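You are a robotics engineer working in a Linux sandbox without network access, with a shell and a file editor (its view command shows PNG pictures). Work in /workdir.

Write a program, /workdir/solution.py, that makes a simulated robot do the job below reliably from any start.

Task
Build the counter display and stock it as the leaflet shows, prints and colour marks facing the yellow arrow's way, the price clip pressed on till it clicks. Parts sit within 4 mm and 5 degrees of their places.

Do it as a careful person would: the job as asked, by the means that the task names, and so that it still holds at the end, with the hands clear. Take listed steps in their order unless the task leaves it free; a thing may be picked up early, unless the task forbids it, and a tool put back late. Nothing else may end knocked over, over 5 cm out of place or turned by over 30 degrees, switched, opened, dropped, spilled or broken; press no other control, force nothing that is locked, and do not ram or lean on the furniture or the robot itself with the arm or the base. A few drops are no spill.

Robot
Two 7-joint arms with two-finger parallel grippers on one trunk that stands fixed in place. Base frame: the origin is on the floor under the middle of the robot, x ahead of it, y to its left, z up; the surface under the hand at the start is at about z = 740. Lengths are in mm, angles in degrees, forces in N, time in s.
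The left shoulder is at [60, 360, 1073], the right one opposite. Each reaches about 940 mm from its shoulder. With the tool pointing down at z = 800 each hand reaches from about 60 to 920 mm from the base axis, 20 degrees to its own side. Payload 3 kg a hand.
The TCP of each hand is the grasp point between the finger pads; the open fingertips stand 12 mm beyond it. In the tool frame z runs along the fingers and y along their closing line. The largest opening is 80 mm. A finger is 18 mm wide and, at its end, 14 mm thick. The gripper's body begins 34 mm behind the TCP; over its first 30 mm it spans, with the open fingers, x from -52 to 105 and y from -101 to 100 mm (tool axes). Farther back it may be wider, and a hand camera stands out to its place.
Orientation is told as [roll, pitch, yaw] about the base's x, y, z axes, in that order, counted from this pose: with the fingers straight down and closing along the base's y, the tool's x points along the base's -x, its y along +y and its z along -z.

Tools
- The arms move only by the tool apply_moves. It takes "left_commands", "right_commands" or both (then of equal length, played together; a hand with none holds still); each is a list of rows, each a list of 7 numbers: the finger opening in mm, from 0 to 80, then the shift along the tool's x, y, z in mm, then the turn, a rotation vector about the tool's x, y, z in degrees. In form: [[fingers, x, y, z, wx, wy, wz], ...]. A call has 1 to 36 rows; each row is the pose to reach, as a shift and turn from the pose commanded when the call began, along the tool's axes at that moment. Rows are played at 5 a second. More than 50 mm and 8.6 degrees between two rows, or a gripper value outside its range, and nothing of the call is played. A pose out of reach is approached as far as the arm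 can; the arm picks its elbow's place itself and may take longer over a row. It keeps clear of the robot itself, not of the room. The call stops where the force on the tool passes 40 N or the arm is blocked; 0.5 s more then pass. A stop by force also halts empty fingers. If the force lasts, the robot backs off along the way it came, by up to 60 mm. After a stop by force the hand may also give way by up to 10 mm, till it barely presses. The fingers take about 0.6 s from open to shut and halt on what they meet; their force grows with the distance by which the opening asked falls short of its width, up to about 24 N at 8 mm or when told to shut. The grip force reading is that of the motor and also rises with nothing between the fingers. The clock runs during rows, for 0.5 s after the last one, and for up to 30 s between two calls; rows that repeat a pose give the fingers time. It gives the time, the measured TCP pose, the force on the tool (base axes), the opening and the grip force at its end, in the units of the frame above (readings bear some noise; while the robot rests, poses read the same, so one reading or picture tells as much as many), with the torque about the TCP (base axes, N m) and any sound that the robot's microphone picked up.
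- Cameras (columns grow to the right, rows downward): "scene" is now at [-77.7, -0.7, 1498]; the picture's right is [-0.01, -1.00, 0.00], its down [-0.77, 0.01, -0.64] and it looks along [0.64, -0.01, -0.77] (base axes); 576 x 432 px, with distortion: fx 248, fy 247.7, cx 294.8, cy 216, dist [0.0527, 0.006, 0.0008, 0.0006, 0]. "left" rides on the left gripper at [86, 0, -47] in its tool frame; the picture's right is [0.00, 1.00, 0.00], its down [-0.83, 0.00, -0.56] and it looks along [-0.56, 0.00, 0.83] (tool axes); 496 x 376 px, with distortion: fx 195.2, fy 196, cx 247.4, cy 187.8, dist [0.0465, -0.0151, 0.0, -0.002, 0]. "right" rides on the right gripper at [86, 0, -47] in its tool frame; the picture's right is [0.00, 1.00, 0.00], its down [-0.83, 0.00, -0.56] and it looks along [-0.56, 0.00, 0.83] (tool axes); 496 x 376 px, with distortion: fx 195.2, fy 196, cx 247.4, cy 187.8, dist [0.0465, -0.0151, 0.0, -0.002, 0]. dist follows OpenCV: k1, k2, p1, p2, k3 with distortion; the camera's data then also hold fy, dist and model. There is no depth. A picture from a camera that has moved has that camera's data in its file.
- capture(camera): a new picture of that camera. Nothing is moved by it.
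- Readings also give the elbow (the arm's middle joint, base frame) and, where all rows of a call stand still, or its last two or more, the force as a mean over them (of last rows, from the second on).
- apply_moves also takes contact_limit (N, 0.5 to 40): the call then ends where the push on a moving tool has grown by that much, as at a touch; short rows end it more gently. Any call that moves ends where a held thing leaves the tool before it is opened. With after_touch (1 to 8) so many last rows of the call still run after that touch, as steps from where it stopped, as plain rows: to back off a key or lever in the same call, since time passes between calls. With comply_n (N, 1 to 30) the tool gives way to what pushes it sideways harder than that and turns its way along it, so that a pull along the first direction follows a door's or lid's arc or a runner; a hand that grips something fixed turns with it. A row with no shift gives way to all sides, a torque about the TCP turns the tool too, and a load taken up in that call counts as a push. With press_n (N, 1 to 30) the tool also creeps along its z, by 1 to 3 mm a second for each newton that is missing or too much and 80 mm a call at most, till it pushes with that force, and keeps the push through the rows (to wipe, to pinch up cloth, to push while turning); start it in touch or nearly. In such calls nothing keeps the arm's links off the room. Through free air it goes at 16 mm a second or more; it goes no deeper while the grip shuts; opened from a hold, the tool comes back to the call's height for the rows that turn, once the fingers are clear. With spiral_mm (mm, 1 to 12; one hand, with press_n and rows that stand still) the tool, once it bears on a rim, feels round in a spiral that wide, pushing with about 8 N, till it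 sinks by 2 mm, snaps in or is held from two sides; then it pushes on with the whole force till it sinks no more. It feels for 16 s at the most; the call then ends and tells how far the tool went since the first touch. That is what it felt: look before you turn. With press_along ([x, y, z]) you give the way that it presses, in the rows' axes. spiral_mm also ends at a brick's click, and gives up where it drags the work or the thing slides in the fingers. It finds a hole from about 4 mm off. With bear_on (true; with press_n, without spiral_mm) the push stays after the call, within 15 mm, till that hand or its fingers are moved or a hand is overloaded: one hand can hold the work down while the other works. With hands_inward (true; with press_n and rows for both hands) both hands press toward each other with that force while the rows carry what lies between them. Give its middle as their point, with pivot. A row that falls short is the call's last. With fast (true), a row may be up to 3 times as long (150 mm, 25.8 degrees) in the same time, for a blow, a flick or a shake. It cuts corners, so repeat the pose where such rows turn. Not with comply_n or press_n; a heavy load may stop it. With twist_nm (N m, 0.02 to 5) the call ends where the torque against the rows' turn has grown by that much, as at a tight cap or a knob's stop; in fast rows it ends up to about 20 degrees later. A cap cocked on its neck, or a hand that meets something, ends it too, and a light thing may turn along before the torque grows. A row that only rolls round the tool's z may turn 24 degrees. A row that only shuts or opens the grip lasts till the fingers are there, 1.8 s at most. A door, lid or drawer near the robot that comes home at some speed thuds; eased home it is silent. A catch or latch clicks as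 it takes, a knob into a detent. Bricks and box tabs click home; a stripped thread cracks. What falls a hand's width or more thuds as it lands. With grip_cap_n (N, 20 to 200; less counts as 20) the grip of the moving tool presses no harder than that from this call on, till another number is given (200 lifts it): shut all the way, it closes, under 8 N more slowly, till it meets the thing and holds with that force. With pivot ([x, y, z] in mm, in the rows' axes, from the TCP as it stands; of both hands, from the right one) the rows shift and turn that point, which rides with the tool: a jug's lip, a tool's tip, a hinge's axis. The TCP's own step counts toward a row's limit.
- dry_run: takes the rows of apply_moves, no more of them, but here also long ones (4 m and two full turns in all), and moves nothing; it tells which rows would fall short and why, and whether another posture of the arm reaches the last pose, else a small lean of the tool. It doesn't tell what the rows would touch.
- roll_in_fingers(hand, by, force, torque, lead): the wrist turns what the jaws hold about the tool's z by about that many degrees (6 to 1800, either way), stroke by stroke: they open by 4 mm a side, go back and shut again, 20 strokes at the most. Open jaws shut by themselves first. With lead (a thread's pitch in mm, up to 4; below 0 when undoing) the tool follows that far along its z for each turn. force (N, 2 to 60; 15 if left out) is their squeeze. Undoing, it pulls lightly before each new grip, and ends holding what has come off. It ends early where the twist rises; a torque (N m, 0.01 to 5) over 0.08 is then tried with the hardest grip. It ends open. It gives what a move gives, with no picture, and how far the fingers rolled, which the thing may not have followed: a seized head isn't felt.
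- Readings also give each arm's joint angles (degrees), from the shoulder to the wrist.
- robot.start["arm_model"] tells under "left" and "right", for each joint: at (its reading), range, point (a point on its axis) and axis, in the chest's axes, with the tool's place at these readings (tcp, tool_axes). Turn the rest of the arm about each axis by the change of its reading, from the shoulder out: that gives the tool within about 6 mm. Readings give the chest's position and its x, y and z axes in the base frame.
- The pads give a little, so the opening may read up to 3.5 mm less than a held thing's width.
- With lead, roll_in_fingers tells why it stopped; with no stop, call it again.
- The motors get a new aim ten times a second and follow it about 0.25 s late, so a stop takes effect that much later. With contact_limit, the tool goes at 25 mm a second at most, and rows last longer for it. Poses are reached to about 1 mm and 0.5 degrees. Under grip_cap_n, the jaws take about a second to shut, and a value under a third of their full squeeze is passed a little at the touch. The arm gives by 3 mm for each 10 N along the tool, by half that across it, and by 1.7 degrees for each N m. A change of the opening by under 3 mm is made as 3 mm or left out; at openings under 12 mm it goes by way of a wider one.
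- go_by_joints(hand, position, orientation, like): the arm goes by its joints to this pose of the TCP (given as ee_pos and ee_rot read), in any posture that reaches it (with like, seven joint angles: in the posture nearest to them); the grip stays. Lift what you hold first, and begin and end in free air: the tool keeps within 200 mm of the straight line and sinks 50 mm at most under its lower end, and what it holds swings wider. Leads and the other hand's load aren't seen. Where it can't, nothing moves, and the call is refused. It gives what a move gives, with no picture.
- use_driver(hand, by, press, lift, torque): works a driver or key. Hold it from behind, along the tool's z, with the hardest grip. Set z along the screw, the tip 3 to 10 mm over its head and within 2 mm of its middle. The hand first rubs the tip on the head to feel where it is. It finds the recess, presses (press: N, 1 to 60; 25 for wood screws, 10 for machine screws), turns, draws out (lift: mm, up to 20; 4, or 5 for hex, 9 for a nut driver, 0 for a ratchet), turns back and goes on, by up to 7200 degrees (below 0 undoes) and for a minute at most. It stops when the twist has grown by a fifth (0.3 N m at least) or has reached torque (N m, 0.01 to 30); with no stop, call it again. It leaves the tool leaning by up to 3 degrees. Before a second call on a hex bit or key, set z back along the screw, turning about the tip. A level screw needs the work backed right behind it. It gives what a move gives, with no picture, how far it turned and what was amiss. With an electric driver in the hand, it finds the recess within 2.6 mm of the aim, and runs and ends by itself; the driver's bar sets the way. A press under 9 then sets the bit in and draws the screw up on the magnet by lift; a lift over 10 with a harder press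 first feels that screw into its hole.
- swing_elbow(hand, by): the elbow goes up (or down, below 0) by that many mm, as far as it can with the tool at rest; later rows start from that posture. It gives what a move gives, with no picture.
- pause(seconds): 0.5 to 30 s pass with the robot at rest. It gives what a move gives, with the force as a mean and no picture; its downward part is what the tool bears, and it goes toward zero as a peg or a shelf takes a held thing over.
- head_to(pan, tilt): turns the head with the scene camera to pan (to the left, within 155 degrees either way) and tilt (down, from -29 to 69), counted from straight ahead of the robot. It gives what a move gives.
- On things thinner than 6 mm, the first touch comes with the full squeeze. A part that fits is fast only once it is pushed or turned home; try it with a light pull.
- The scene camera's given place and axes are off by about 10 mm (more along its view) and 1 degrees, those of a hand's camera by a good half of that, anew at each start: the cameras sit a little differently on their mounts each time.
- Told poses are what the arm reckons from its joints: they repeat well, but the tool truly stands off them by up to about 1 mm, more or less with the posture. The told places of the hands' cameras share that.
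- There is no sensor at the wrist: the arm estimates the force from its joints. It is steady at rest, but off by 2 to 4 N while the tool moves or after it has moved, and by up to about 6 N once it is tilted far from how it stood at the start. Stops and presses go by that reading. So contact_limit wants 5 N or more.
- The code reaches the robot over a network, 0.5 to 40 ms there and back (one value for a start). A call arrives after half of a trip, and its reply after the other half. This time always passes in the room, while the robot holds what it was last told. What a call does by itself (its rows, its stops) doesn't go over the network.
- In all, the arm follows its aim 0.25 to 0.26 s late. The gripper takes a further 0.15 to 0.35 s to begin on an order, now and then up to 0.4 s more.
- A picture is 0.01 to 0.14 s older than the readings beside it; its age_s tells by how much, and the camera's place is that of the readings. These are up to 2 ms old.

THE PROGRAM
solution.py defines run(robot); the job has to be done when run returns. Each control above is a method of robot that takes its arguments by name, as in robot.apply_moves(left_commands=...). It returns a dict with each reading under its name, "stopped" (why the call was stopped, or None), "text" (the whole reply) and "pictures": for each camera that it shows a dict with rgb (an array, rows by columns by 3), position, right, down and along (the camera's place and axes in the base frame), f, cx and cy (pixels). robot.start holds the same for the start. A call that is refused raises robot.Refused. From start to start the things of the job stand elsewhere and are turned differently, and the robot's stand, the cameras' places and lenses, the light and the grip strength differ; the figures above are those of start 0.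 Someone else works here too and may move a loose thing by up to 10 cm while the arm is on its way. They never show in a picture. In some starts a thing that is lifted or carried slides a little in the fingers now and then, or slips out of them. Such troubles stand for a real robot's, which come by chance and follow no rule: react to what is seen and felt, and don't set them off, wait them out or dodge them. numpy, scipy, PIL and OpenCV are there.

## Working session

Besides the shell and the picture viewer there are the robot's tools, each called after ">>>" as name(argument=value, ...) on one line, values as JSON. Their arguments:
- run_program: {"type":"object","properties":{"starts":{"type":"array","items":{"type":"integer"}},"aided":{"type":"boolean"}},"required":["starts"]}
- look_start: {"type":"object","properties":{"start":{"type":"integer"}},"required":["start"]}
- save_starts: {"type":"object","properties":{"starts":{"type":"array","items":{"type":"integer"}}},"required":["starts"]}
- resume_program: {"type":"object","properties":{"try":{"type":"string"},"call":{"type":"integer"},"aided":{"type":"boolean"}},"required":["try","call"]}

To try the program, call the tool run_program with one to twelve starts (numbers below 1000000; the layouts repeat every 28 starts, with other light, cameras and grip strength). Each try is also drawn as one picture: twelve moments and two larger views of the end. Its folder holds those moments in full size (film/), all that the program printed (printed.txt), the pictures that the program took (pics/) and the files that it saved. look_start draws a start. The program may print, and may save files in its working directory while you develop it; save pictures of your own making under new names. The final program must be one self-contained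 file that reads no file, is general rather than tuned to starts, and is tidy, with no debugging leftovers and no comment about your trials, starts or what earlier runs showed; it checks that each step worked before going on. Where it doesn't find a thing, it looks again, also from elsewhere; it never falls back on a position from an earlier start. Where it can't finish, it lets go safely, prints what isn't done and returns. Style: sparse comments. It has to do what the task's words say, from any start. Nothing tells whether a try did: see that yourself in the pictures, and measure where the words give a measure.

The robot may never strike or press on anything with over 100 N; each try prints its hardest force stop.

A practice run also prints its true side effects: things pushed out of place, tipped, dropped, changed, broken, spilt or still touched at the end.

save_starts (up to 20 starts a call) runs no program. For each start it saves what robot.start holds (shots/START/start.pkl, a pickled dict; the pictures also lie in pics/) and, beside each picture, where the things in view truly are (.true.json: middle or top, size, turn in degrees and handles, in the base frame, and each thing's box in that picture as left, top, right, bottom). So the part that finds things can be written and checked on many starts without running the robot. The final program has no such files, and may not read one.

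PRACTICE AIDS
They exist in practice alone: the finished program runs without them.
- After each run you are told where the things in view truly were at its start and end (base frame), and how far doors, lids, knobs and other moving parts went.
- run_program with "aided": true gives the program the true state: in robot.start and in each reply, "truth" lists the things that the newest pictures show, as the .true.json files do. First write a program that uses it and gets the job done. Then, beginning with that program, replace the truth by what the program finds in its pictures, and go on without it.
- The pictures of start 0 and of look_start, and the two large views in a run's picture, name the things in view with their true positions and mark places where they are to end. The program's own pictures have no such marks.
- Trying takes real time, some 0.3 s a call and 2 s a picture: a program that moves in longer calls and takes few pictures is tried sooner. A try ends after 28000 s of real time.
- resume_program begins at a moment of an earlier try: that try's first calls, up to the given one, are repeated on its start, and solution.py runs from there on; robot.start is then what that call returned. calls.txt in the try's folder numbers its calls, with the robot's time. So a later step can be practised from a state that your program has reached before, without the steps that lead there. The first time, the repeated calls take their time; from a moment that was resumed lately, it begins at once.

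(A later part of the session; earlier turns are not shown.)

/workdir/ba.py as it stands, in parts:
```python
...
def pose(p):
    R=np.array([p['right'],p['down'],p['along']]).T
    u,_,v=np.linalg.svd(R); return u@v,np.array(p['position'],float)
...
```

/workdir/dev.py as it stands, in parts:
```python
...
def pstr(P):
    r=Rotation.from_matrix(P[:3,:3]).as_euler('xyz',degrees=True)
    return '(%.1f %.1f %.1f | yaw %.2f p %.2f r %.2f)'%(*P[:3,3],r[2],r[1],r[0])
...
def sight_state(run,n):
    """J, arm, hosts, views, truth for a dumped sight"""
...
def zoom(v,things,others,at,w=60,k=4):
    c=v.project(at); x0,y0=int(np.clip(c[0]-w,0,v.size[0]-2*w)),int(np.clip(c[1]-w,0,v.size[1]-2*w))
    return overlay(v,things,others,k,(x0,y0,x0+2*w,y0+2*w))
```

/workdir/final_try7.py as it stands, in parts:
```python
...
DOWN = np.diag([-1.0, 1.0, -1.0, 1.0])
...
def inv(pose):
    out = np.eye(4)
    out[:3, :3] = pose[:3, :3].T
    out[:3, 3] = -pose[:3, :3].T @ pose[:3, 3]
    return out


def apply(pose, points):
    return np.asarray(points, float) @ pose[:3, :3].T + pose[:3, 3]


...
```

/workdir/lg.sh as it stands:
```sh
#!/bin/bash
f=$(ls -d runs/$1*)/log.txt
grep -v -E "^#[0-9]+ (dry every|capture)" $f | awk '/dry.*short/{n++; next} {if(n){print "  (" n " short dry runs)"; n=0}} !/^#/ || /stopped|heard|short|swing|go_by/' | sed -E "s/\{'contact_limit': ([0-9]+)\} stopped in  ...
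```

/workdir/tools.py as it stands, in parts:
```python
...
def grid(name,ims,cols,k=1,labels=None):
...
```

>>> run_program(starts=[239,240,241,242,243,244,245,246,247,248,249,250])

```text
start 239: the program ran to its end; ended at 2207 s after 1234 calls; force stops 0; side effects: none; picture: runs/073_start239/film.png
truly, at the start (base frame, mm): display base middle [411.0, 61.0, 758.0], turned -1.0 degrees; stepped wing middle [433.0, 422.0, 849.0], turned -104.0 degrees; stepped wing middle [425.0, 390.0, 849.0], turned -104.0 degrees; back brace middle [407.0, 322.0, 777.0], turned -14.0 degrees; header card middle [416.0, 356.0, 799.0], turned -14.0 degrees; round topper middle [316.0, 288.0, 785.0], turned -14.0 degrees; lip balm tier middle [486.0, -255.0, 762.0], turned -91.0 degrees; lip balm carton middle [292.0, -252.0, 785.0], turned -91.0 degrees; lip balm carton middle [230.0, -244.0, 776.0], turned -83.0 degrees; lip balm carton middle [290.0, -364.0, 785.0], turned -91.0 degrees; serum tier middle [552.0, -257.0, 762.0], turned -91.0 degrees; serum bottle middle [291.0, -308.0, 788.0], turned -91.0 degrees; serum bottle middle [349.0, -286.0, 788.0], turned -91.0 degrees; serum bottle middle [293.0, -196.0, 788.0], turned -91.0 degrees; cream tier middle [420.0, -254.0, 762.0], turned -91.0 degrees; cream carton middle [268.0, -439.0, 782.0], turned -135.0 degrees
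truly, at the end (base frame, mm): display base middle [410.0, 137.0, 763.0], turned 0.0 degrees; stepped wing middle [521.0, 144.0, 849.0], turned 0.0 degrees; stepped wing middle [299.0, 146.0, 849.0], turned 0.0 degrees; back brace middle [410.0, 229.0, 820.0], turned -1.0 degrees; header card middle [317.0, 393.0, 799.0], turned -5.0 degrees; round topper middle [333.0, 300.0, 785.0], turned -5.0 degrees; lip balm tier middle [410.0, 77.0, 795.0], turned -1.0 degrees; lip balm carton middle [292.0, -252.0, 785.0], turned -91.0 degrees; lip balm carton middle [230.0, -244.0, 776.0], turned -83.0 degrees; lip balm carton middle [290.0, -364.0, 785.0], turned -91.0 degrees; serum tier middle [409.0, 125.0, 833.0], turned -1.0 degrees; serum bottle middle [291.0, -308.0, 788.0], turned -91.0 degrees; serum bottle middle [349.0, -286.0, 788.0], turned -91.0 degrees; serum bottle middle [293.0, -196.0, 788.0], turned -91.0 degrees; cream tier middle [692.0, 40.0, 753.0], turned -90.0 degrees; cream carton middle [268.0, -439.0, 782.0], turned -135.0 degrees
Trying again, as the clip does not go in.
Trying again, as the clip does not go in.
Trying again, as the clip does not go in.
Trying again, as the clip does not go in.
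Looking again, as the near wing is not where it was.

start 240: the program ran to its end; ended at 1233 s after 725 calls; force stops 0; side effects: none; picture: runs/073_start240/film.png
truly, at the start (base frame, mm): display base middle [500.0, 40.0, 758.0], turned -90.0 degrees; stepped wing middle [495.0, 399.0, 849.0], turned -87.0 degrees; stepped wing middle [497.0, 363.0, 849.0], turned -87.0 degrees; back brace middle [500.0, 293.0, 777.0], turned 3.0 degrees; header card middle [498.0, 328.0, 799.0], turned 3.0 degrees; round topper middle [423.0, 234.0, 785.0], turned 3.0 degrees; lip balm tier middle [550.0, -253.0, 762.0], turned -92.0 degrees; lip balm carton middle [356.0, -245.0, 785.0], turned -92.0 degrees; lip balm carton middle [361.0, -133.0, 785.0], turned -92.0 degrees; lip balm carton middle [454.0, -454.0, 751.0], turned -170.0 degrees; serum tier middle [616.0, -255.0, 762.0], turned -92.0 degrees; serum bottle middle [354.0, -301.0, 788.0], turned -92.0 degrees; serum bottle middle [413.0, -280.0, 788.0], turned -92.0 degrees; serum bottle middle [358.0, -189.0, 788.0], turned -92.0 degrees; cream tier middle [484.0, -250.0, 762.0], turned -92.0 degrees; cream carton middle [358.0, -438.0, 782.0], turned 31.0 degrees
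truly, at the end (base frame, mm): display base middle [501.0, 42.0, 758.0], turned -91.0 degrees; stepped wing middle [512.0, -69.0, 844.0], turned -91.0 degrees; stepped wing middle [514.0, 153.0, 844.0], turned -91.0 degrees; back brace middle [596.0, 41.0, 812.0], turned -90.0 degrees; header card middle [576.0, 42.0, 942.0], turned -90.0 degrees; round topper middle [576.0, -32.0, 990.0], turned -90.0 degrees; lip balm tier middle [443.0, 44.0, 793.0], turned -90.0 degrees; lip balm carton middle [443.0, 109.0, 822.0], turned -90.0 degrees; lip balm carton middle [444.0, 43.0, 822.0], turned -90.0 degrees; lip balm carton middle [442.0, -22.0, 822.0], turned -90.0 degrees; serum tier middle [494.0, 43.0, 829.0], turned -90.0 degrees; serum bottle middle [494.0, 110.0, 861.0], turned 123.0 degrees; serum bottle middle [494.0, 43.0, 861.0], turned 98.0 degrees; serum bottle middle [493.0, -23.0, 861.0], turned 107.0 degrees; cream tier middle [543.0, 43.0, 865.0], turned -90.0 degrees; cream carton middle [544.0, 108.0, 900.0], turned -90.0 degrees
Looking again, as the lip balm tier is not where it was.

start 241: the program ran to its end; ended at 1154 s after 686 calls; force stops 0; side effects: none; picture: runs/073_start241/film.png
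truly, at the start (base frame, mm): display base middle [513.0, 35.0, 758.0], turned -88.0 degrees; stepped wing middle [474.0, 385.0, 849.0], turned -85.0 degrees; stepped wing middle [477.0, 350.0, 849.0], turned -85.0 degrees; back brace middle [482.0, 280.0, 777.0], turned 5.0 degrees; header card middle [480.0, 315.0, 799.0], turned 5.0 degrees; round topper middle [407.0, 218.0, 785.0], turned 5.0 degrees; lip balm tier middle [562.0, -249.0, 762.0], turned -89.0 degrees; lip balm carton middle [368.0, -252.0, 785.0], turned -89.0 degrees; lip balm carton middle [366.0, -140.0, 785.0], turned -89.0 degrees; lip balm carton middle [354.0, -428.0, 776.0], turned 91.0 degrees; serum tier middle [628.0, -247.0, 762.0], turned -89.0 degrees; serum bottle middle [369.0, -308.0, 788.0], turned -89.0 degrees; serum bottle middle [427.0, -284.0, 788.0], turned -89.0 degrees; serum bottle middle [367.0, -196.0, 788.0], turned -89.0 degrees; cream tier middle [496.0, -250.0, 762.0], turned -89.0 degrees; cream carton middle [426.0, -431.0, 782.0], turned 9.0 degrees
truly, at the end (base frame, mm): display base middle [511.0, 37.0, 758.0], turned -89.0 degrees; stepped wing middle [525.0, -74.0, 844.0], turned -89.0 degrees; stepped wing middle [521.0, 148.0, 844.0], turned -89.0 degrees; back brace middle [606.0, 38.0, 812.0], turned -89.0 degrees; header card middle [586.0, 38.0, 942.0], turned -89.0 degrees; round topper middle [587.0, -36.0, 990.0], turned -89.0 degrees; lip balm tier middle [454.0, 36.0, 793.0], turned -89.0 degrees; lip balm carton middle [453.0, 102.0, 822.0], turned -89.0 degrees; lip balm carton middle [453.0, 36.0, 822.0], turned -89.0 degrees; lip balm carton middle [456.0, -30.0, 822.0], turned -89.0 degrees; serum tier middle [503.0, 37.0, 829.0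], turned -89.0 degrees; serum bottle middle [501.0, 103.0, 861.0], turned 91.0 degrees; serum bottle middle [503.0, 38.0, 861.0], turned 99.0 degrees; serum bottle middle [504.0, -29.0, 861.0], turned 103.0 degrees; cream tier middle [551.0, 38.0, 865.0], turned -89.0 degrees; cream carton middle [550.0, 105.0, 900.0], turned -89.0 degrees

start 242: the program ran to its end; ended at 1169 s after 699 calls; force stops 0; side effects: none; picture: runs/073_start242/film.png
truly, at the start (base frame, mm): display base middle [463.0, -4.0, 758.0], turned -2.0 degrees; stepped wing middle [453.0, 360.0, 849.0], turned -93.0 degrees; stepped wing middle [451.0, 325.0, 849.0], turned -93.0 degrees; back brace middle [446.0, 255.0, 777.0], turned -3.0 degrees; header card middle [448.0, 290.0, 799.0], turned -3.0 degrees; round topper middle [363.0, 205.0, 785.0], turned -3.0 degrees; lip balm tier middle [532.0, -310.0, 762.0], turned -90.0 degrees; lip balm carton middle [338.0, -310.0, 785.0], turned -90.0 degrees; lip balm carton middle [338.0, -198.0, 785.0], turned -90.0 degrees; lip balm carton middle [277.0, -285.0, 776.0], turned -30.0 degrees; serum tier middle [598.0, -310.0, 762.0], turned -90.0 degrees; serum bottle middle [338.0, -366.0, 788.0], turned -90.0 degrees; serum bottle middle [396.0, -343.0, 788.0], turned -90.0 degrees; serum bottle middle [338.0, -254.0, 788.0], turned -90.0 degrees; cream tier middle [466.0, -310.0, 762.0], turned -90.0 degrees; cream carton middle [395.0, -531.0, 753.0], turned -180.0 degrees
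truly, at the end (base frame, mm): display base middle [462.0, -3.0, 758.0], turned -2.0 degrees; stepped wing middle [573.0, 5.0, 844.0], turned -2.0 degrees; stepped wing middle [351.0, 13.0, 844.0], turned -2.0 degrees; back brace middle [465.0, 92.0, 812.0], turned -2.0 degrees; header card middle [464.0, 72.0, 942.0], turned -2.0 degrees; round topper middle [540.0, 69.0, 990.0], turned -1.0 degrees; lip balm tier middle [461.0, -61.0, 793.0], turned -2.0 degrees; lip balm carton middle [395.0, -59.0, 822.0], turned -2.0 degrees; lip balm carton middle [462.0, -61.0, 822.0], turned -2.0 degrees; lip balm carton middle [527.0, -63.0, 822.0], turned -2.0 degrees; serum tier middle [462.0, -10.0, 829.0], turned -2.0 degrees; serum bottle middle [397.0, -8.0, 861.0], turned -172.0 degrees; serum bottle middle [463.0, -10.0, 861.0], turned -136.0 degrees; serum bottle middle [529.0, -12.0, 861.0], turned -178.0 degrees; cream tier middle [464.0, 39.0, 865.0], turned -2.0 degrees; cream carton middle [398.0, 41.0, 900.0], turned -2.0 degrees

start 243: the program ran to its end; ended at 1048 s after 647 calls; force stops 0; side effects: none; picture: runs/073_start243/film.png
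truly, at the start (base frame, mm): display base middle [465.0, 137.0, 758.0], turned -87.0 degrees; stepped wing middle [514.0, 534.0, 849.0], turned -102.0 degrees; stepped wing middle [507.0, 500.0, 849.0], turned -102.0 degrees; back brace middle [493.0, 431.0, 777.0], turned -12.0 degrees; header card middle [500.0, 466.0, 799.0], turned -12.0 degrees; round topper middle [403.0, 393.0, 785.0], turned -12.0 degrees; lip balm tier middle [562.0, -160.0, 762.0], turned -90.0 degrees; lip balm carton middle [368.0, -160.0, 785.0], turned -90.0 degrees; lip balm carton middle [368.0, -48.0, 785.0], turned -90.0 degrees; lip balm carton middle [359.0, -335.0, 776.0], turned 92.0 degrees; serum tier middle [628.0, -160.0, 762.0], turned -90.0 degrees; serum bottle middle [368.0, -216.0, 788.0], turned -90.0 degrees; serum bottle middle [426.0, -193.0, 788.0], turned -90.0 degrees; serum bottle middle [368.0, -104.0, 788.0], turned -90.0 degrees; cream tier middle [496.0, -160.0, 762.0], turned -90.0 degrees; cream carton middle [453.0, -379.0, 758.0], turned -116.0 degrees
truly, at the end (base frame, mm): display base middle [466.0, 138.0, 758.0], turned -86.0 degrees; stepped wing middle [486.0, 28.0, 844.0], turned -86.0 degrees; stepped wing middle [472.0, 250.0, 844.0], turned -86.0 degrees; back brace middle [562.0, 144.0, 812.0], turned -86.0 degrees; header card middle [542.0, 143.0, 942.0], turned -86.0 degrees; round topper middle [547.0, 67.0, 990.0], turned -86.0 degrees; lip balm tier middle [411.0, 135.0, 793.0], turned -86.0 degrees; lip balm carton middle [407.0, 200.0, 822.0], turned -87.0 degrees; lip balm carton middle [412.0, 134.0, 822.0], turned -86.0 degrees; lip balm carton middle [416.0, 69.0, 822.0], turned -86.0 degrees; serum tier middle [460.0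, 137.0, 829.0], turned -86.0 degrees; serum bottle middle [455.0, 204.0, 861.0], turned -157.0 degrees; serum bottle middle [461.0, 138.0, 861.0], turned 105.0 degrees; serum bottle middle [465.0, 72.0, 861.0], turned 46.0 degrees; cream tier middle [507.0, 141.0, 865.0], turned -86.0 degrees; cream carton middle [502.0, 207.0, 900.0], turned -86.0 degrees

start 244: the program ran to its end; ended at 1514 s after 800 calls; force stops 0; side effects: none; picture: runs/073_start244/film.png
truly, at the start (base frame, mm): display base middle [423.0, 30.0, 758.0], turned -92.0 degrees; stepped wing middle [419.0, 392.0, 849.0], turned -93.0 degrees; stepped wing middle [416.0, 355.0, 849.0], turned -93.0 degrees; back brace middle [412.0, 286.0, 777.0], turned -3.0 degrees; header card middle [414.0, 321.0, 799.0], turned -3.0 degrees; round topper middle [329.0, 236.0, 785.0], turned -3.0 degrees; lip balm tier middle [462.0, -260.0, 762.0], turned -90.0 degrees; lip balm carton middle [268.0, -260.0, 785.0], turned -90.0 degrees; lip balm carton middle [268.0, -148.0, 785.0], turned -90.0 degrees; serum tier middle [528.0, -260.0, 762.0], turned -90.0 degrees; serum bottle middle [268.0, -316.0, 788.0], turned -90.0 degrees; serum bottle middle [326.0, -293.0, 788.0], turned -90.0 degrees; serum bottle middle [268.0, -204.0, 788.0], turned -90.0 degrees; cream tier middle [396.0, -260.0, 762.0], turned -90.0 degrees; cream carton middle [328.0, -428.0, 782.0], turned 27.0 degrees; cream carton middle [326.0, -161.0, 791.0], turned -90.0 degrees
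truly, at the end (base frame, mm): display base middle [429.0, 31.0, 758.0], turned -91.0 degrees; stepped wing middle [439.0, -80.0, 844.0], turned -91.0 degrees; stepped wing middle [443.0, 143.0, 844.0], turned -91.0 degrees; back brace middle [524.0, 30.0, 812.0], turned -91.0 degrees; header card middle [514.0, 315.0, 799.0], turned -3.0 degrees; round topper middle [329.0, 236.0, 785.0], turned -3.0 degrees; lip balm tier middle [373.0, 33.0, 793.0], turned -91.0 degrees; lip balm carton middle [375.0, 99.0, 822.0], turned -91.0 degrees; lip balm carton middle [372.0, 33.0, 822.0], turned -91.0 degrees; lip balm carton middle [479.0, 166.0, 751.0], turned -89.0 degrees; serum tier middle [420.0, 31.0, 829.0], turned -91.0 degrees; serum bottle middle [421.0, 96.0, 861.0], turned 95.0 degrees; serum bottle middle [421.0, 31.0, 861.0], turned 117.0 degrees; serum bottle middle [419.0, -35.0, 861.0], turned -166.0 degrees; cream tier middle [470.0, 30.0, 865.0], turned -91.0 degrees; cream carton middle [471.0, 97.0, 900.0], turned -91.0 degrees
Looking again, as the yellow lip balm has left the fingers.
Trying again, as there is no way to take the yellow lip balm.
Trying again, as there is no way to take the yellow lip balm.
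Trying again, as there is no way to take the yellow lip balm.
Trying again, as there is no way to take the yellow lip balm.

start 245: the program ran to its end; ended at 1125 s after 662 calls; force stops 0; side effects: none; picture: runs/073_start245/film.png
truly, at the start (base frame, mm): display base middle [423.0, 92.0, 758.0], turned -91.0 degrees; stepped wing middle [451.0, 448.0, 849.0], turned -94.0 degrees; stepped wing middle [448.0, 413.0, 849.0], turned -94.0 degrees; back brace middle [443.0, 343.0, 777.0], turned -4.0 degrees; header card middle [445.0, 378.0, 799.0], turned -4.0 degrees; round topper middle [360.0, 293.0, 785.0], turned -4.0 degrees; lip balm tier middle [515.0, -193.0, 762.0], turned -89.0 degrees; lip balm carton middle [321.0, -195.0, 785.0], turned -89.0 degrees; lip balm carton middle [320.0, -83.0, 785.0], turned -89.0 degrees; lip balm carton middle [395.0, -377.0, 776.0], turned 7.0 degrees; serum tier middle [581.0, -192.0, 762.0], turned -89.0 degrees; serum bottle middle [322.0, -251.0, 788.0], turned -89.0 degrees; serum bottle middle [379.0, -227.0, 788.0], turned -89.0 degrees; serum bottle middle [320.0, -139.0, 788.0], turned -89.0 degrees; cream tier middle [449.0, -194.0, 762.0], turned -89.0 degrees; cream carton middle [475.0, -380.0, 782.0], turned -9.0 degrees
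truly, at the end (base frame, mm): display base middle [424.0, 94.0, 758.0], turned -90.0 degrees; stepped wing middle [436.0, -17.0, 844.0], turned -90.0 degrees; stepped wing middle [436.0, 206.0, 844.0], turned -90.0 degrees; header card middle [499.0, 94.0, 942.0], turned -90.0 degrees; round topper middle [499.0, 18.0, 990.0], turned -90.0 degrees; lip balm tier middle [368.0, 94.0, 793.0], turned -90.0 degrees; lip balm carton middle [367.0, 160.0, 822.0], turned -90.0 degrees; lip balm carton middle [367.0, 94.0, 822.0], turned -90.0 degrees; lip balm carton middle [367.0, 28.0, 822.0], turned -90.0 degrees; serum tier middle [416.0, 95.0, 829.0], turned -90.0 degrees; serum bottle middle [416.0, 162.0, 861.0], turned 114.0 degrees; serum bottle middle [416.0, 95.0, 861.0], turned 104.0 degrees; serum bottle middle [416.0, 28.0, 861.0], turned -166.0 degrees; cream tier middle [465.0, 95.0, 865.0], turned -90.0 degrees; cream carton middle [467.0, 161.0, 900.0], turned -91.0 degrees; cream carton middle [466.0, 94.0, 900.0], turned -90.0 degrees

start 246: the program ran to its end; ended at 1384 s after 863 calls; force stops 0; side effects: cd pack12 on the floor; picture: runs/073_start246/film.png
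truly, at the start (base frame, mm): display base middle [544.0, 182.0, 758.0], turned -3.0 degrees; stepped wing middle [602.0, 525.0, 849.0], turned -92.0 degrees; stepped wing middle [600.0, 490.0, 849.0], turned -92.0 degrees; back brace middle [597.0, 420.0, 777.0], turned -2.0 degrees; header card middle [598.0, 455.0, 799.0], turned -2.0 degrees; round topper middle [515.0, 368.0, 785.0], turned -2.0 degrees; lip balm tier middle [662.0, -160.0, 762.0], turned -90.0 degrees; lip balm carton middle [468.0, -160.0, 785.0], turned -90.0 degrees; lip balm carton middle [468.0, -48.0, 785.0], turned -90.0 degrees; lip balm carton middle [497.0, -326.0, 776.0], turned -113.0 degrees; serum tier middle [728.0, -160.0, 762.0], turned -90.0 degrees; serum bottle middle [468.0, -216.0, 788.0], turned -90.0 degrees; serum bottle middle [526.0, -193.0, 788.0], turned -90.0 degrees; serum bottle middle [468.0, -104.0, 788.0], turned -90.0 degrees; cream tier middle [596.0, -160.0, 762.0], turned -90.0 degrees; cream carton middle [526.0, -259.0, 791.0], turned -90.0 degrees
truly, at the end (base frame, mm): display base middle [545.0, 183.0, 758.0], turned -3.0 degrees; stepped wing middle [656.0, 190.0, 844.0], turned -3.0 degrees; stepped wing middle [434.0, 201.0, 844.0], turned -3.0 degrees; back brace middle [549.0, 278.0, 812.0], turned -3.0 degrees; header card middle [498.0, 458.0, 799.0], turned -2.0 degrees; round topper middle [515.0, 368.0, 785.0], turned -2.0 degrees; lip balm tier middle [543.0, 126.0, 793.0], turned -3.0 degrees; lip balm carton middle [468.0, -160.0, 785.0], turned -90.0 degrees; lip balm carton middle [468.0, -22.0, 772.0], turned 91.0 degrees; lip balm carton middle [497.0, -326.0, 776.0], turned -113.0 degrees; serum tier middle [545.0, 175.0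, 829.0], turned -3.0 degrees; serum bottle middle [479.0, 179.0, 861.0], turned -147.0 degrees; serum bottle middle [545.0, 175.0, 861.0], turned -161.0 degrees; cream tier middle [547.0, 224.0, 865.0], turned -3.0 degrees; cream carton middle [480.0, 227.0, 900.0], turned -3.0 degrees; cream carton middle [547.0, 223.0, 900.0], turned -3.0 degrees
Looking again, as the far wing has left the fingers.
Looking again, as the yellow serum has left the fingers.
Trying again, as the yellow serum is not to be seen.
Trying again, as the yellow serum is not to be seen.
Trying again, as the yellow serum is not to be seen.
Trying again, as the yellow serum is not to be seen.

start 247: the program ran to its end; ended at 1156 s after 691 calls; force stops 0; side effects: none; picture: runs/073_start247/film.png
truly, at the start (base frame, mm): display base middle [435.0, 102.0, 758.0], turned -169.0 degrees; stepped wing middle [368.0, 463.0, 849.0], turned -87.0 degrees; stepped wing middle [370.0, 430.0, 849.0], turned -87.0 degrees; back brace middle [373.0, 359.0, 777.0], turned 3.0 degrees; header card middle [371.0, 394.0, 799.0], turned 3.0 degrees; round topper middle [296.0, 300.0, 785.0], turned 3.0 degrees; lip balm tier middle [462.0, -205.0, 762.0], turned -92.0 degrees; lip balm carton middle [268.0, -198.0, 785.0], turned -92.0 degrees; lip balm carton middle [272.0, -86.0, 785.0], turned -92.0 degrees; lip balm carton middle [416.0, -389.0, 776.0], turned -132.0 degrees; serum tier middle [528.0, -207.0, 762.0], turned -92.0 degrees; serum bottle middle [267.0, -254.0, 788.0], turned -92.0 degrees; serum bottle middle [323.0, -294.0, 788.0], turned 16.0 degrees; serum bottle middle [270.0, -142.0, 788.0], turned -92.0 degrees; cream tier middle [396.0, -203.0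, 762.0], turned -92.0 degrees; cream carton middle [280.0, -386.0, 782.0], turned -64.0 degrees
truly, at the end (base frame, mm): display base middle [434.0, 99.0, 758.0], turned -170.0 degrees; stepped wing middle [326.0, 66.0, 844.0], turned -170.0 degrees; stepped wing middle [545.0, 108.0, 844.0], turned -170.0 degrees; back brace middle [451.0, 6.0, 812.0], turned -169.0 degrees; header card middle [447.0, 25.0, 942.0], turned -169.0 degrees; round topper middle [373.0, 10.0, 990.0], turned -169.0 degrees; lip balm tier middle [424.0, 155.0, 793.0], turned -169.0 degrees; lip balm carton middle [489.0, 166.0, 822.0], turned -170.0 degrees; lip balm carton middle [424.0, 154.0, 822.0], turned -170.0 degrees; lip balm carton middle [358.0, 143.0, 822.0], turned -170.0 degrees; serum tier middle [432.0, 106.0, 829.0], turned -169.0 degrees; serum bottle middle [497.0, 119.0, 861.0], turned -39.0 degrees; serum bottle middle [431.0, 106.0, 861.0], turned 116.0 degrees; serum bottle middle [367.0, 93.0, 861.0], turned -43.0 degrees; cream tier middle [440.0, 58.0, 865.0], turned -169.0 degrees; cream carton middle [505.0, 70.0, 900.0], turned -169.0 degrees
Looking again, as the green serum has left the fingers.

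start 248: the program ran to its end; ended at 1089 s after 646 calls; force stops 0; side effects: none; picture: runs/073_start248/film.png
truly, at the start (base frame, mm): display base middle [405.0, -34.0, 758.0], turned -176.0 degrees; stepped wing middle [421.0, 326.0, 849.0], turned -90.0 degrees; stepped wing middle [421.0, 293.0, 849.0], turned -90.0 degrees; back brace middle [420.0, 222.0, 777.0], turned 0.0 degrees; header card middle [420.0, 257.0, 799.0], turned 0.0 degrees; round topper middle [340.0, 167.0, 785.0], turned 0.0 degrees; lip balm tier middle [512.0, -360.0, 762.0], turned -90.0 degrees; lip balm carton middle [318.0, -360.0, 785.0], turned -90.0 degrees; lip balm carton middle [318.0, -248.0, 785.0], turned -90.0 degrees; lip balm carton middle [298.0, -538.0, 776.0], turned -33.0 degrees; serum tier middle [578.0, -360.0, 762.0], turned -90.0 degrees; serum bottle middle [318.0, -416.0, 788.0], turned -90.0 degrees; serum bottle middle [376.0, -393.0, 788.0], turned -90.0 degrees; serum bottle middle [318.0, -304.0, 788.0], turned -90.0 degrees; cream tier middle [446.0, -360.0, 762.0], turned -90.0 degrees; cream carton middle [376.0, -459.0, 791.0], turned -90.0 degrees
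truly, at the end (base frame, mm): display base middle [405.0, -34.0, 758.0], turned -175.0 degrees; stepped wing middle [295.0, -55.0, 844.0], turned -175.0 degrees; stepped wing middle [517.0, -36.0, 844.0], turned -175.0 degrees; back brace middle [413.0, -128.0, 812.0], turned -175.0 degrees; header card middle [411.0, -108.0, 942.0], turned -175.0 degrees; round topper middle [337.0, -114.0, 990.0], turned -176.0 degrees; lip balm tier middle [401.0, 24.0, 793.0], turned -175.0 degrees; lip balm carton middle [466.0, 30.0, 822.0], turned -175.0 degrees; lip balm carton middle [400.0, 24.0, 822.0], turned -175.0 degrees; lip balm carton middle [335.0, 19.0, 822.0], turned -175.0 degrees; serum tier middle [405.0, -24.0, 829.0], turned -175.0 degrees; serum bottle middle [470.0, -18.0, 861.0], turned -15.0 degrees; serum bottle middle [405.0, -24.0, 861.0], turned 5.0 degrees; serum bottle middle [339.0, -30.0, 861.0], turned 8.0 degrees; cream tier middle [409.0, -74.0, 865.0], turned -175.0 degrees; cream carton middle [476.0, -68.0, 900.0], turned -176.0 degrees

start 249: the program ran to its end; ended at 1116 s after 675 calls; force stops 0; side effects: none; picture: runs/073_start249/film.png
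truly, at the start (base frame, mm): display base middle [481.0, 16.0, 758.0], turned -91.0 degrees; stepped wing middle [449.0, 384.0, 849.0], turned -101.0 degrees; stepped wing middle [443.0, 351.0, 849.0], turned -101.0 degrees; back brace middle [429.0, 282.0, 777.0], turned -11.0 degrees; header card middle [436.0, 317.0, 799.0], turned -11.0 degrees; round topper middle [340.0, 243.0, 785.0], turned -11.0 degrees; lip balm tier middle [499.0, -295.0, 762.0], turned -90.0 degrees; lip balm carton middle [305.0, -294.0, 785.0], turned -90.0 degrees; lip balm carton middle [305.0, -182.0, 785.0], turned -90.0 degrees; lip balm carton middle [302.0, -486.0, 776.0], turned 111.0 degrees; serum tier middle [565.0, -295.0, 762.0], turned -90.0 degrees; serum bottle middle [305.0, -350.0, 788.0], turned -90.0 degrees; serum bottle middle [363.0, -327.0, 788.0], turned -90.0 degrees; serum bottle middle [305.0, -238.0, 788.0], turned -90.0 degrees; cream tier middle [433.0, -294.0, 762.0], turned -90.0 degrees; cream carton middle [393.0, -476.0, 782.0], turned -71.0 degrees
truly, at the end (base frame, mm): display base middle [483.0, 13.0, 758.0], turned -92.0 degrees; stepped wing middle [492.0, -98.0, 844.0], turned -92.0 degrees; stepped wing middle [497.0, 124.0, 844.0], turned -92.0 degrees; back brace middle [577.0, 10.0, 812.0], turned -91.0 degrees; header card middle [558.0, 10.0, 942.0], turned -91.0 degrees; round topper middle [556.0, -64.0, 990.0], turned -91.0 degrees; lip balm tier middle [425.0, 14.0, 793.0], turned -92.0 degrees; lip balm carton middle [427.0, 80.0, 822.0], turned -92.0 degrees; lip balm carton middle [426.0, 13.0, 822.0], turned -92.0 degrees; lip balm carton middle [422.0, -53.0, 822.0], turned -92.0 degrees; serum tier middle [475.0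, 14.0, 829.0], turned -91.0 degrees; serum bottle middle [476.0, 80.0, 861.0], turned 86.0 degrees; serum bottle middle [476.0, 14.0, 861.0], turned 82.0 degrees; serum bottle middle [474.0, -53.0, 861.0], turned -178.0 degrees; cream tier middle [524.0, 13.0, 865.0], turned -91.0 degrees; cream carton middle [526.0, 79.0, 900.0], turned -92.0 degrees
Looking again, as the green cream has left the fingers.

start 250: the program ran to its end; ended at 1131 s after 684 calls; force stops 0; side effects: none; picture: runs/073_start250/film.png
truly, at the start (base frame, mm): display base middle [683.0, 111.0, 758.0], turned -93.0 degrees; stepped wing middle [613.0, 472.0, 849.0], turned -94.0 degrees; stepped wing middle [611.0, 437.0, 849.0], turned -94.0 degrees; back brace middle [606.0, 368.0, 777.0], turned -4.0 degrees; header card middle [608.0, 403.0, 799.0], turned -4.0 degrees; round topper middle [522.0, 318.0, 785.0], turned -4.0 degrees; lip balm tier middle [697.0, -203.0, 762.0], turned -91.0 degrees; lip balm carton middle [503.0, -199.0, 785.0], turned -91.0 degrees; lip balm carton middle [495.0, -380.0, 776.0], turned 158.0 degrees; lip balm carton middle [565.0, -403.0, 751.0], turned 1.0 degrees; serum tier middle [763.0, -204.0, 762.0], turned -91.0 degrees; serum bottle middle [502.0, -255.0, 788.0], turned -91.0 degrees; serum bottle middle [560.0, -233.0, 788.0], turned -91.0 degrees; serum bottle middle [504.0, -143.0, 788.0], turned -91.0 degrees; cream tier middle [631.0, -201.0, 762.0], turned -91.0 degrees; cream carton middle [632.0, -379.0, 782.0], turned -74.0 degrees
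truly, at the end (base frame, mm): display base middle [686.0, 113.0, 758.0], turned -94.0 degrees; stepped wing middle [690.0, 1.0, 844.0], turned -94.0 degrees; stepped wing middle [704.0, 224.0, 844.0], turned -94.0 degrees; back brace middle [780.0, 107.0, 812.0], turned -94.0 degrees; header card middle [760.0, 108.0, 942.0], turned -94.0 degrees; round topper middle [755.0, 34.0, 990.0], turned -93.0 degrees; lip balm tier middle [627.0, 117.0, 793.0], turned -94.0 degrees; lip balm carton middle [632.0, 182.0, 822.0], turned -93.0 degrees; lip balm carton middle [627.0, 117.0, 822.0], turned -94.0 degrees; lip balm carton middle [623.0, 51.0, 822.0], turned -93.0 degrees; serum tier middle [677.0, 115.0, 829.0], turned -94.0 degrees; serum bottle middle [682.0, 181.0, 861.0], turned 122.0 degrees; serum bottle middle [677.0, 115.0, 861.0], turned 118.0 degrees; serum bottle middle [672.0, 49.0, 861.0], turned -2.0 degrees; cream tier middle [725.0, 111.0, 865.0], turned -94.0 degrees; cream carton middle [729.0, 176.0, 900.0], turned -94.0 degrees
```

```bash
cd /workdir && ./lg.sh 073_start239 190 | grep -v "search\|turns\|tumbled\|held still\|cross\|sits\|placed" | sed -n '/== step 0/,$p' | head -70
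```

```text
== step 0 clip call 50
 plan clip left 4.7 (-15.0 18.0 -15.2 | -90.0 -85.0 -0.0) of 21
 recheck clip 0.64 [-0.2 0. 0.1 0. -0.1 -0. ]
#59 apply l t111 n15 [444.8, 234.7, 772.8] [74.7, 5.0, -0.2] w 23.8 F [0.7, 1.2, 0.4] cl5 STOP row 11
 found clip 2120 0.25 0.88 (485.1 240.4 754.4 | 164.5 0.0 90.0) 
 plan clip left 3.2 (-46.0 12.7 -7.2 | 15.0 0.0 -90.0) of 10
 recheck clip 0.75 [-0.4 0. 1. 0. 0.1 0. ]
 sight clip [ 0.6 0.2 -0.4 -0.2 -0.3 0.1] clip 0.70/220
 taker sees [-0. 0.1 0.4 0. 0. -0. ] (np.float64(0.7675338248962542), 185)
 sight clip [ 0.9 0.2 -3.8 -0.8 0.4 -0.1] clip 0.71/224 base 0.54/1504
 sight clip [ 0.2 -0.1 -0.8 -0.1 -0.6 0. ] clip 0.65/202 base 0.54/1372
#108 apply r t200 n7 [411.6, -45.9, 778.6] [-0.5, 15.1, -0.6] w 10.2 F [-1.9, 0.9, 0.7] cl8 STOP row 4
 lowered clip left 6.7
 sight clip [-0. 0. 0.1 -0.2 -0.3 0.1] clip 0.64/191 base 0.55/1388
#117 apply r t211 n7 [412.0, -44.9, 778.7] [-0.6, 15.6, -1.2] w 10.2 F [-2.1, 0.9, 1.3] cl8 STOP row 4
 lowered clip left 6.8
 sight clip [-0.2 0. 0.3 -0.2 -0.4 -0. ] clip 0.71/170 base 0.56/1351
#126 apply r t222 n7 [411.9, -42.7, 778.9] [-0.2, 16.0, -1.2] w 10.2 F [-2.4, 1.0, 2.6] cl8 STOP row 4
 lowered clip left 6.7
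 sight clip [ 0. 0. 0. -0.1 -0.1 0. ] clip 0.72/166 base 0.54/1325
#135 apply r t233 n7 [412.5, -41.8, 778.7] [0.0, 15.7, -1.3] w 10.2 F [-2.2, 1.0, 2.5] cl8 STOP row 5
 lowered clip left 6.6
 sight clip [-0.1 0. 0.1 -0.1 0.1 -0. ] clip 0.68/177 base 0.53/1338
#144 apply r t244 n7 [412.9, -41.0, 778.7] [0.5, 15.9, -1.5] w 10.2 F [-3.0, 0.5, 1.6] cl8 STOP row 4
 lowered clip left 6.3
 sight clip [ 0.1 -0. -0.1 -0. -0.1 -0. ] clip 0.68/171 base 0.52/1363
#153 apply r t254 n7 [412.3, -40.7, 778.6] [0.6, 15.8, -1.0] w 10.2 F [-2.4, 1.1, 2.1] cl8 STOP row 4
 lowered clip left 6.4
 sight clip [-0.1 0. 0. -0. -0.1 0. ] clip 0.71/169 base 0.53/1368
#162 apply r t265 n7 [412.3, -37.3, 779.0] [1.0, 16.3, -1.6] w 10.2 F [-2.6, 0.5, 1.9] cl8 STOP row 4
 lowered clip left 6.6
 sight clip [-0.1 0. 0.5 0. 0.4 -0. ] clip 0.70/156 base 0.53/1364
 sight clip [-0.2 0. 0.4 0. 0.2 -0. ] clip 0.66/174 base 0.54/1415
#174 apply r t278 n7 [411.6, -38.8, 790.2] [1.0, 15.4, -1.6] w 10.2 F [-2.2, -0.2, 1.8] cl8 STOP row 2
 lowered clip left 16.9
 sight clip [-0.2 0. 0.6 -0. 0.3 -0. ] clip 0.68/173 base 0.54/1386
 sight clip [ 0.3 -0.1 -0.8 0. -0.1 -0. ] clip 0.68/181 base 0.54/1447
#186 apply r t291 n7 [412.4, -33.4, 778.6] [0.7, 15.4, -1.2] w 10.2 F [-2.2, 0.6, 2.0] cl8 STOP row 4
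 lowered clip left 5.6
 sight clip [ 0. -0. 0. 0. 0.2 -0. ] clip 0.68/160 base 0.54/1427
#195 apply r t302 n7 [411.0, -34.0, 788.2] [1.2, 15.2, -1.4] w 10.2 F [-1.3, -0.3, 2.2] cl8 STOP row 2
 lowered clip left 15.2
 sight clip [-0.1 0. 0.3 0.1 0.2 0. ] clip 0.70/179 base 0.54/1408
 sight clip [-0. 0. 0.1 -0. 0.6 -0.1] clip 0.67/177 base 0.54/1426
#207 apply r t315 n7 [413.6, -32.4, 789.4] [0.8, 14.5, -1.5] w 10.2 F [-2.2, 0.7, -0.8] cl8 STOP row 2
 lowered clip left 16.1
 sight clip [-0.1 0. 0.2 0. 0.2 0.1] clip 0.71/173 base 0.55/1441
 sight clip [ 0.1 -0.1 -0.5 -0. -0.2 0. ] clip 0.69/197 base 0.54/1491
#219 apply r t329 n7 [411.6, -27.2, 778.6] [0.8, 14.1, -1.2] w 10.2 F [-2.2, 0.1, 1.5] cl8 STOP row 5
 lowered clip left 5.3
 sight clip [-0.2 0. 0.3 -0. 0.1 -0. ] clip 0.67/197 base 0.55/1435
 REHOVER
 sight clip [ 0.1 -0. -0.2 0. 0.1 -0. ] clip 0.69/196 base 0.54/1359
#236 apply r t352 n7 [410.7, -24.9, 778.6] [0.8, 14.1, -1.3] w 10.2 F [-1.1, 0.4, 1.4] cl8 STOP row 4
 lowered clip left 5.4
 sight clip [ 0. -0. -0. 0.1 -0. 0.1] clip 0.68/199 base 0.52/1413
 sight clip [-0. 0. 0.2 0. 0.1 0. ] clip 0.66/204 base 0.55/1370
#248 apply r t366 n7 [410.0, -25.7, 778.5] [0.4, 14.2, -1.0] w 10.2 F [-3.2, 0.6, 1.0] cl8 STOP row 5
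 lowered clip left 5.0
 TROUBLE the clip does not go in
 still there base 0.56 0.48
 sight clip [-0.4 0. -0.3 -0.2 0.9 -0.1] clip 0.66/197 base 0.55/1376
#272 apply r t410 n7 [409.3, -24.5, 779.0] [0.5, 13.1, -1.4] w 10.2 F [-1.4, 1.7, 2.8] cl8 STOP row 4
 lowered clip left 5.9
 sight clip [ 0.1 -0. -0.2 -0.2 0.3 -0.1] clip 0.65/192 base 0.55/1419
#281 apply r t421 n7 [409.3, -24.1, 779.0] [0.3, 13.1, -1.5] w 10.2 F [-2.6, 1.4, 2.3] cl8 STOP row 4
 lowered clip left 6.0
 sight clip [-0. 0. -0. -0.2 0.1 -0. ] clip 0.66/194 base 0.56/1362
#290 apply r t432 n7 [407.9, -21.5, 779.2] [-0.1, 13.0, -1.9] w 10.2 F [-1.8, 0.5, 1.0] cl8 STOP row 4
 lowered clip left 6.2
```

```bash
cd /workdir && ./lg.sh 073_start246 190 | grep -v "search\|turns\|tumbled\|held still\|cross\|sits\|placed" | sed -n '/== step 12/,$p' | head -14; ./lg.sh 073_start244 190 | grep -v "search\|turns\|tumbled\|held still\|cross\|sits\|placed" | sed -n '/== step 15/,$p' | head -14
```

```text
== step 12 yellow serum call 495
 plan yellow serum left 1.3 (0.0 0.0 70.5 | 0.0 9.0 0.0) of 50
 recheck yellow serum 0.64 [ 0.6 0.8 0. 0. 0. -0.1]
#508 apply l t810 n18 [481.2, -80.6, 973.7] [-88.3, 9.1, -0.1] w 0.0 F [1.0, 0.2, 0.5] stopped in row 7 (left hand): the held thing left the tool; the commanded pose is now the heard: thud
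#509 pause r t811 n0 [429.8, -569.6, 1140.5] [0.0, -0.1, 0.0] w 32.0 F [-0.1, -0.7, 0.1] {'seconds': 0.5} heard: thud, thud, thud
 MOVED the yellow serum has left the fingers
 (1 short dry runs)
 TROUBLE the yellow serum is not to be seen
 (1 short dry runs)
 TROUBLE the yellow serum is not to be seen
 (1 short dry runs)
 TROUBLE the yellow serum is not to be seen
 (1 short dry runs)
 TROUBLE the yellow serum is not to be seen
== step 15 yellow lip balm call 654
 found yellow lip balm 680 0.35 0.51 (235.7 -435.2 750.9 | 0.0 90.0 92.2) 
 found yellow lip balm 1251 0.40 0.53 (236.5 -434.5 750.9 | -1.9 0.0 90.0) 
#665 go_by r t1116 n0 [429.7, -570.1, 1140.4] [0.1, 0.1, 0.1] w 80.0 F [1.6, 1.2, -1.2] {'hand': 'right'} 
 plan yellow lip balm right 12.9 (0.0 6.0 32.8 | -90.0 -48.0 -0.0) of 8
 recheck yellow lip balm 0.73 [ 0.5 0. -0.2 0. 0.1 0. ]
 sight yellow lip balm [-0.5 0.8 -0. -0. -0.3 0.1] yellow 0.82/100
 taker sees [-0.1 -0.3 0.2 0. -0. 0. ] (np.float64(0.7112576910120006), 34)
#692 apply l t1168 n32 [526.1, 182.9, 1094.6] [-135.4, 27.7, 0.0] w 5.7 F [-1.8, 0.1, 1.5] stopped in row 16 (left hand): the held thing left the tool; the commanded pose is now the heard: t
 MOVED the yellow lip balm has left the fingers
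 found yellow lip balm 1097 0.61 0.62 (443.3 165.1 750.9 | 0.0 90.0 -1.4) 
 found yellow lip balm 1742 0.57 0.59 (515.0 166.7 750.9 | -88.7 0.0 90.0) 
 found yellow lip balm 2445 0.57 0.58 (515.1 166.7 750.9 | -88.6 0.0 90.0) 
 found yellow lip balm 2443 0.57 0.58 (515.1 166.7 750.9 | -88.6 0.0 90.0) 
```

```bash
cd /workdir && for r in 066 068 071 073; do for d in runs/${r}_start*; do grep -h "lowered clip" $d/log.txt 2>/dev/null | head -1; done; done | awk '{print $4}' | sort -n | tr '\n' ' '; cat lg.sh; ls runs/073_start239/sight_0[0-4]*; ./lg.sh 073_start239 190 | sed -n '/taker sees/,$p' | head -12
```

```text
-0.0 0.9 1.3 1.8 1.8 1.9 1.9 1.9 1.9 2.0 2.0 2.0 2.0 2.1 2.1 2.1 2.1 2.2 2.2 2.2 2.2 2.2 2.3 2.3 2.3 2.3 2.4 2.4 2.4 2.4 2.7 2.7 2.7 3.1 4.1 6.7 #!/bin/bash
f=$(ls -d runs/$1*)/log.txt
grep -v -E "^#[0-9]+ (dry every|capture)" $f | awk '/dry.*short/{n++; next} {if(n){print "  (" n " short dry runs)"; n=0}} !/^#/ || /stopped|heard|short|swing|go_by/' | sed -E "s/\{'contact_limit': ([0-9]+)\} stopped in (row [0-9]+).*/cl\1 STOP \2/; s/array//g; s/  +/ /g" | cut -c1-${2:-190}
runs/073_start239/sight_019.pkl
runs/073_start239/sight_021.pkl
runs/073_start239/sight_023.pkl
runs/073_start239/sight_025.pkl
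runs/073_start239/sight_027.pkl
runs/073_start239/sight_029.pkl
runs/073_start239/sight_031.pkl
runs/073_start239/sight_033.pkl
runs/073_start239/sight_035.pkl
runs/073_start239/sight_037.pkl
runs/073_start239/sight_039.pkl
runs/073_start239/sight_041.pkl
runs/073_start239/sight_043.pkl
runs/073_start239/sight_045.pkl
runs/073_start239/sight_047.pkl
runs/073_start239/sight_049.pkl
 taker sees [-0. 0.1 0.4 0. 0. -0. ] (np.float64(0.7675338248962542), 185)
 held still 1.20 0.64 0.58 slid 1.28 0.65 0.71 [ 0.8 0.2 -3.7 -0.7 0.4 -0.1]
 sight clip [ 0.9 0.2 -3.8 -0.8 0.4 -0.1] clip 0.71/224 base 0.54/1504
 cross 0.38
 held still 1.28 0.66 0.63 slid 1.23 0.66 0.64 [ 0.3 -0.1 -0.9 -0.2 -0.8 0. ]
 sight clip [ 0.2 -0.1 -0.8 -0.1 -0.6 0. ] clip 0.65/202 base 0.54/1372
 cross 0.45
#108 apply r t200 n7 [411.6, -45.9, 778.6] [-0.5, 15.1, -0.6] w 10.2 F [-1.9, 0.9, 0.7] cl8 STOP row 4
 lowered clip left 6.7
 held still 1.33 0.65 0.69 slid 1.24 0.63 0.67 [-0.6 0. -0.5 -0.4 0.1 0. ]
 sight clip [-0. 0. 0.1 -0.2 -0.3 0.1] clip 0.64/191 base 0.55/1388
 cross 0.48
```

```bash
cd /workdir && cat > t203.py <<'E'
from dev import *
ims=[]
for n in (21,25):
    J,arm,hosts,views,tr,d=sight_state('073_start239',n)
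    for t in J.things: t.pose=d['after'][t.name]
    c=J.clip; print(pstr(c.pose),pstr(arm.pose@DOWN),'tcp in clip',apply(inv(c.pose),arm.pose[:3,3]),pstr(J.base.pose))
    for v in views: ims.append(zoom(v,[c,J.base],J.things,c.middle,70,4))
grid('a',ims,2,1)
E
python t203.py; grep -n "def clip_shape" -A10 src/b_models.py; grep -n "^#\(9[0-9]\|10[0-9]\) " runs/073_start239/log.txt | cut -c1-170
```

```text
(409.4 -48.0 823.9 | yaw -0.88 p 0.43 r 0.75) (410.7 -48.2 817.6 | yaw -0.81 p 15.06 r -0.05) tcp in clip [ 1.41 -0.21 -6.34] (410.4 61.5 740.0 | yaw -0.83 p 0.00 r 0.00)
(409.2 -46.1 819.3 | yaw -0.58 p -0.37 r 0.49) (410.6 -46.3 812.3 | yaw -0.47 p 15.21 r -0.65) tcp in clip [ 1.41 -0.21 -7.05] (410.7 63.2 740.0 | yaw -0.33 p 0.00 r 0.00)
63:def clip_shape(w=55.0, face=-5.3, back=5.3, plate=3.1, lip=3.1, roof=3.0, drop=23.5, short=14.5):
64-    return Shape([box(-w, w, face, face + plate, -drop, 0, 'clip'), box(-w, w, face + plate, back - lip, -roof, 0, 'clip'),
65-                  box(-w, w, back - lip, back, -short, 0, 'clip'),
66-                  decal(rectangle(2 - w, w - 2, 2 - drop, -2), 1, face, 'price'),
67-                  *(decal(rectangle(x - 1.1, x + 1.1, -16, -8), 1, face, 'ink', 2) for x in (-32.8, -26.0, 12.6, 24.2))])
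68-
69-
70-def tier_shape(kind, w=123.4, d=23.0, h=26.0, play=0.8, mark=24.0, band=-17.3, slot=2.8, long=10.6):
71-    width, depth, _ = SIZES[kind]
72-    parts = [box(-w, w, -d, d, 0, h, 'white')]
73-    parts += [decal(rectangle(x - slot, x + slot, -long, long), 2, h, 'hollow') for x in (-SIDE, SIDE)]
171:#90 apply r t168 n8 [582.5, 2.1, 1009.2] [-10.2, 10.8, 45.9] w 26.0 F [-1.2, 0.9, 2.2] {'contact_limit': 6} 
172:#91 apply r t170 n2 [582.5, 1.7, 1008.9] [-9.8, 10.4, 46.0] w 10.2 F [-1.6, 0.9, 1.9]  
173:#92 apply l t171 n2 [541.8, 29.2, 1013.7] [-10.1, -10.4, -46.2] w 22.0 F [-0.1, -1.5, -2.5]  
174:#93 apply r t172 n2 [582.5, 1.8, 1008.8] [-9.8, 10.4, 46.0] w 10.2 F [-1.4, 1.7, 1.7] {'grip_cap_n': 200} 
175:#94 apply l t173 n5 [541.7, 65.8, 1046.8] [-10.0, -10.4, -46.2] w 22.0 F [-0.7, -1.7, -2.8]  
176:#95 dry every row is in reach
177:#96 apply r t180 n31 [411.3, -48.1, 817.7] [-0.8, 15.0, -0.1] w 10.2 F [-3.0, 1.1, 0.1]  
178:#97 dry every row is in reach
179:#98 apply l t188 n32 [453.0, 113.3, 908.0] [-104.9, -36.1, 0.1] w 22.0 F [0.5, -0.5, -2.0]  
180:#99 apply l t190 n2 [453.0, 113.3, 908.0] [-104.9, -36.1, 0.1] w 80.0 F [0.4, -0.6, -1.9]  
181:#100 capture left -> p019
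182:#101 capture right -> p020
186:#102 apply r t192 n3 [411.1, -47.1, 813.6] [-1.0, 14.5, -0.6] w 10.2 F [-3.0, 1.2, -0.4]  
187:#103 capture left -> p021
188:#104 capture right -> p022
192:#105 apply r t194 n1 [411.3, -49.7, 802.1] [-0.7, 15.1, -0.6] w 10.2 F [-2.7, 1.2, 0.6]  
193:#106 apply r t197 n10 [411.2, -49.4, 787.8] [-0.5, 15.2, -0.7] w 10.2 F [-2.8, 0.6, 1.6] {'contact_limit': 8} 
194:#107 apply r t198 n5 [410.8, -46.5, 787.0] [-0.5, 15.2, -0.7] w 10.2 F [-2.0, 0.7, -0.8]  
195:#108 apply r t200 n7 [411.6, -45.9, 778.6] [-0.5, 15.1, -0.6] w 10.2 F [-1.9, 0.9, 0.7] {'contact_limit': 8} stopped in row 4 (right hand): the force on the tool chan
196:#109 pause r t201 n0 [411.5, -45.9, 778.6] [-0.5, 15.2, -0.6] w 10.2 F [-1.9, 1.2, 0.5] {'seconds': 0.5} 
```

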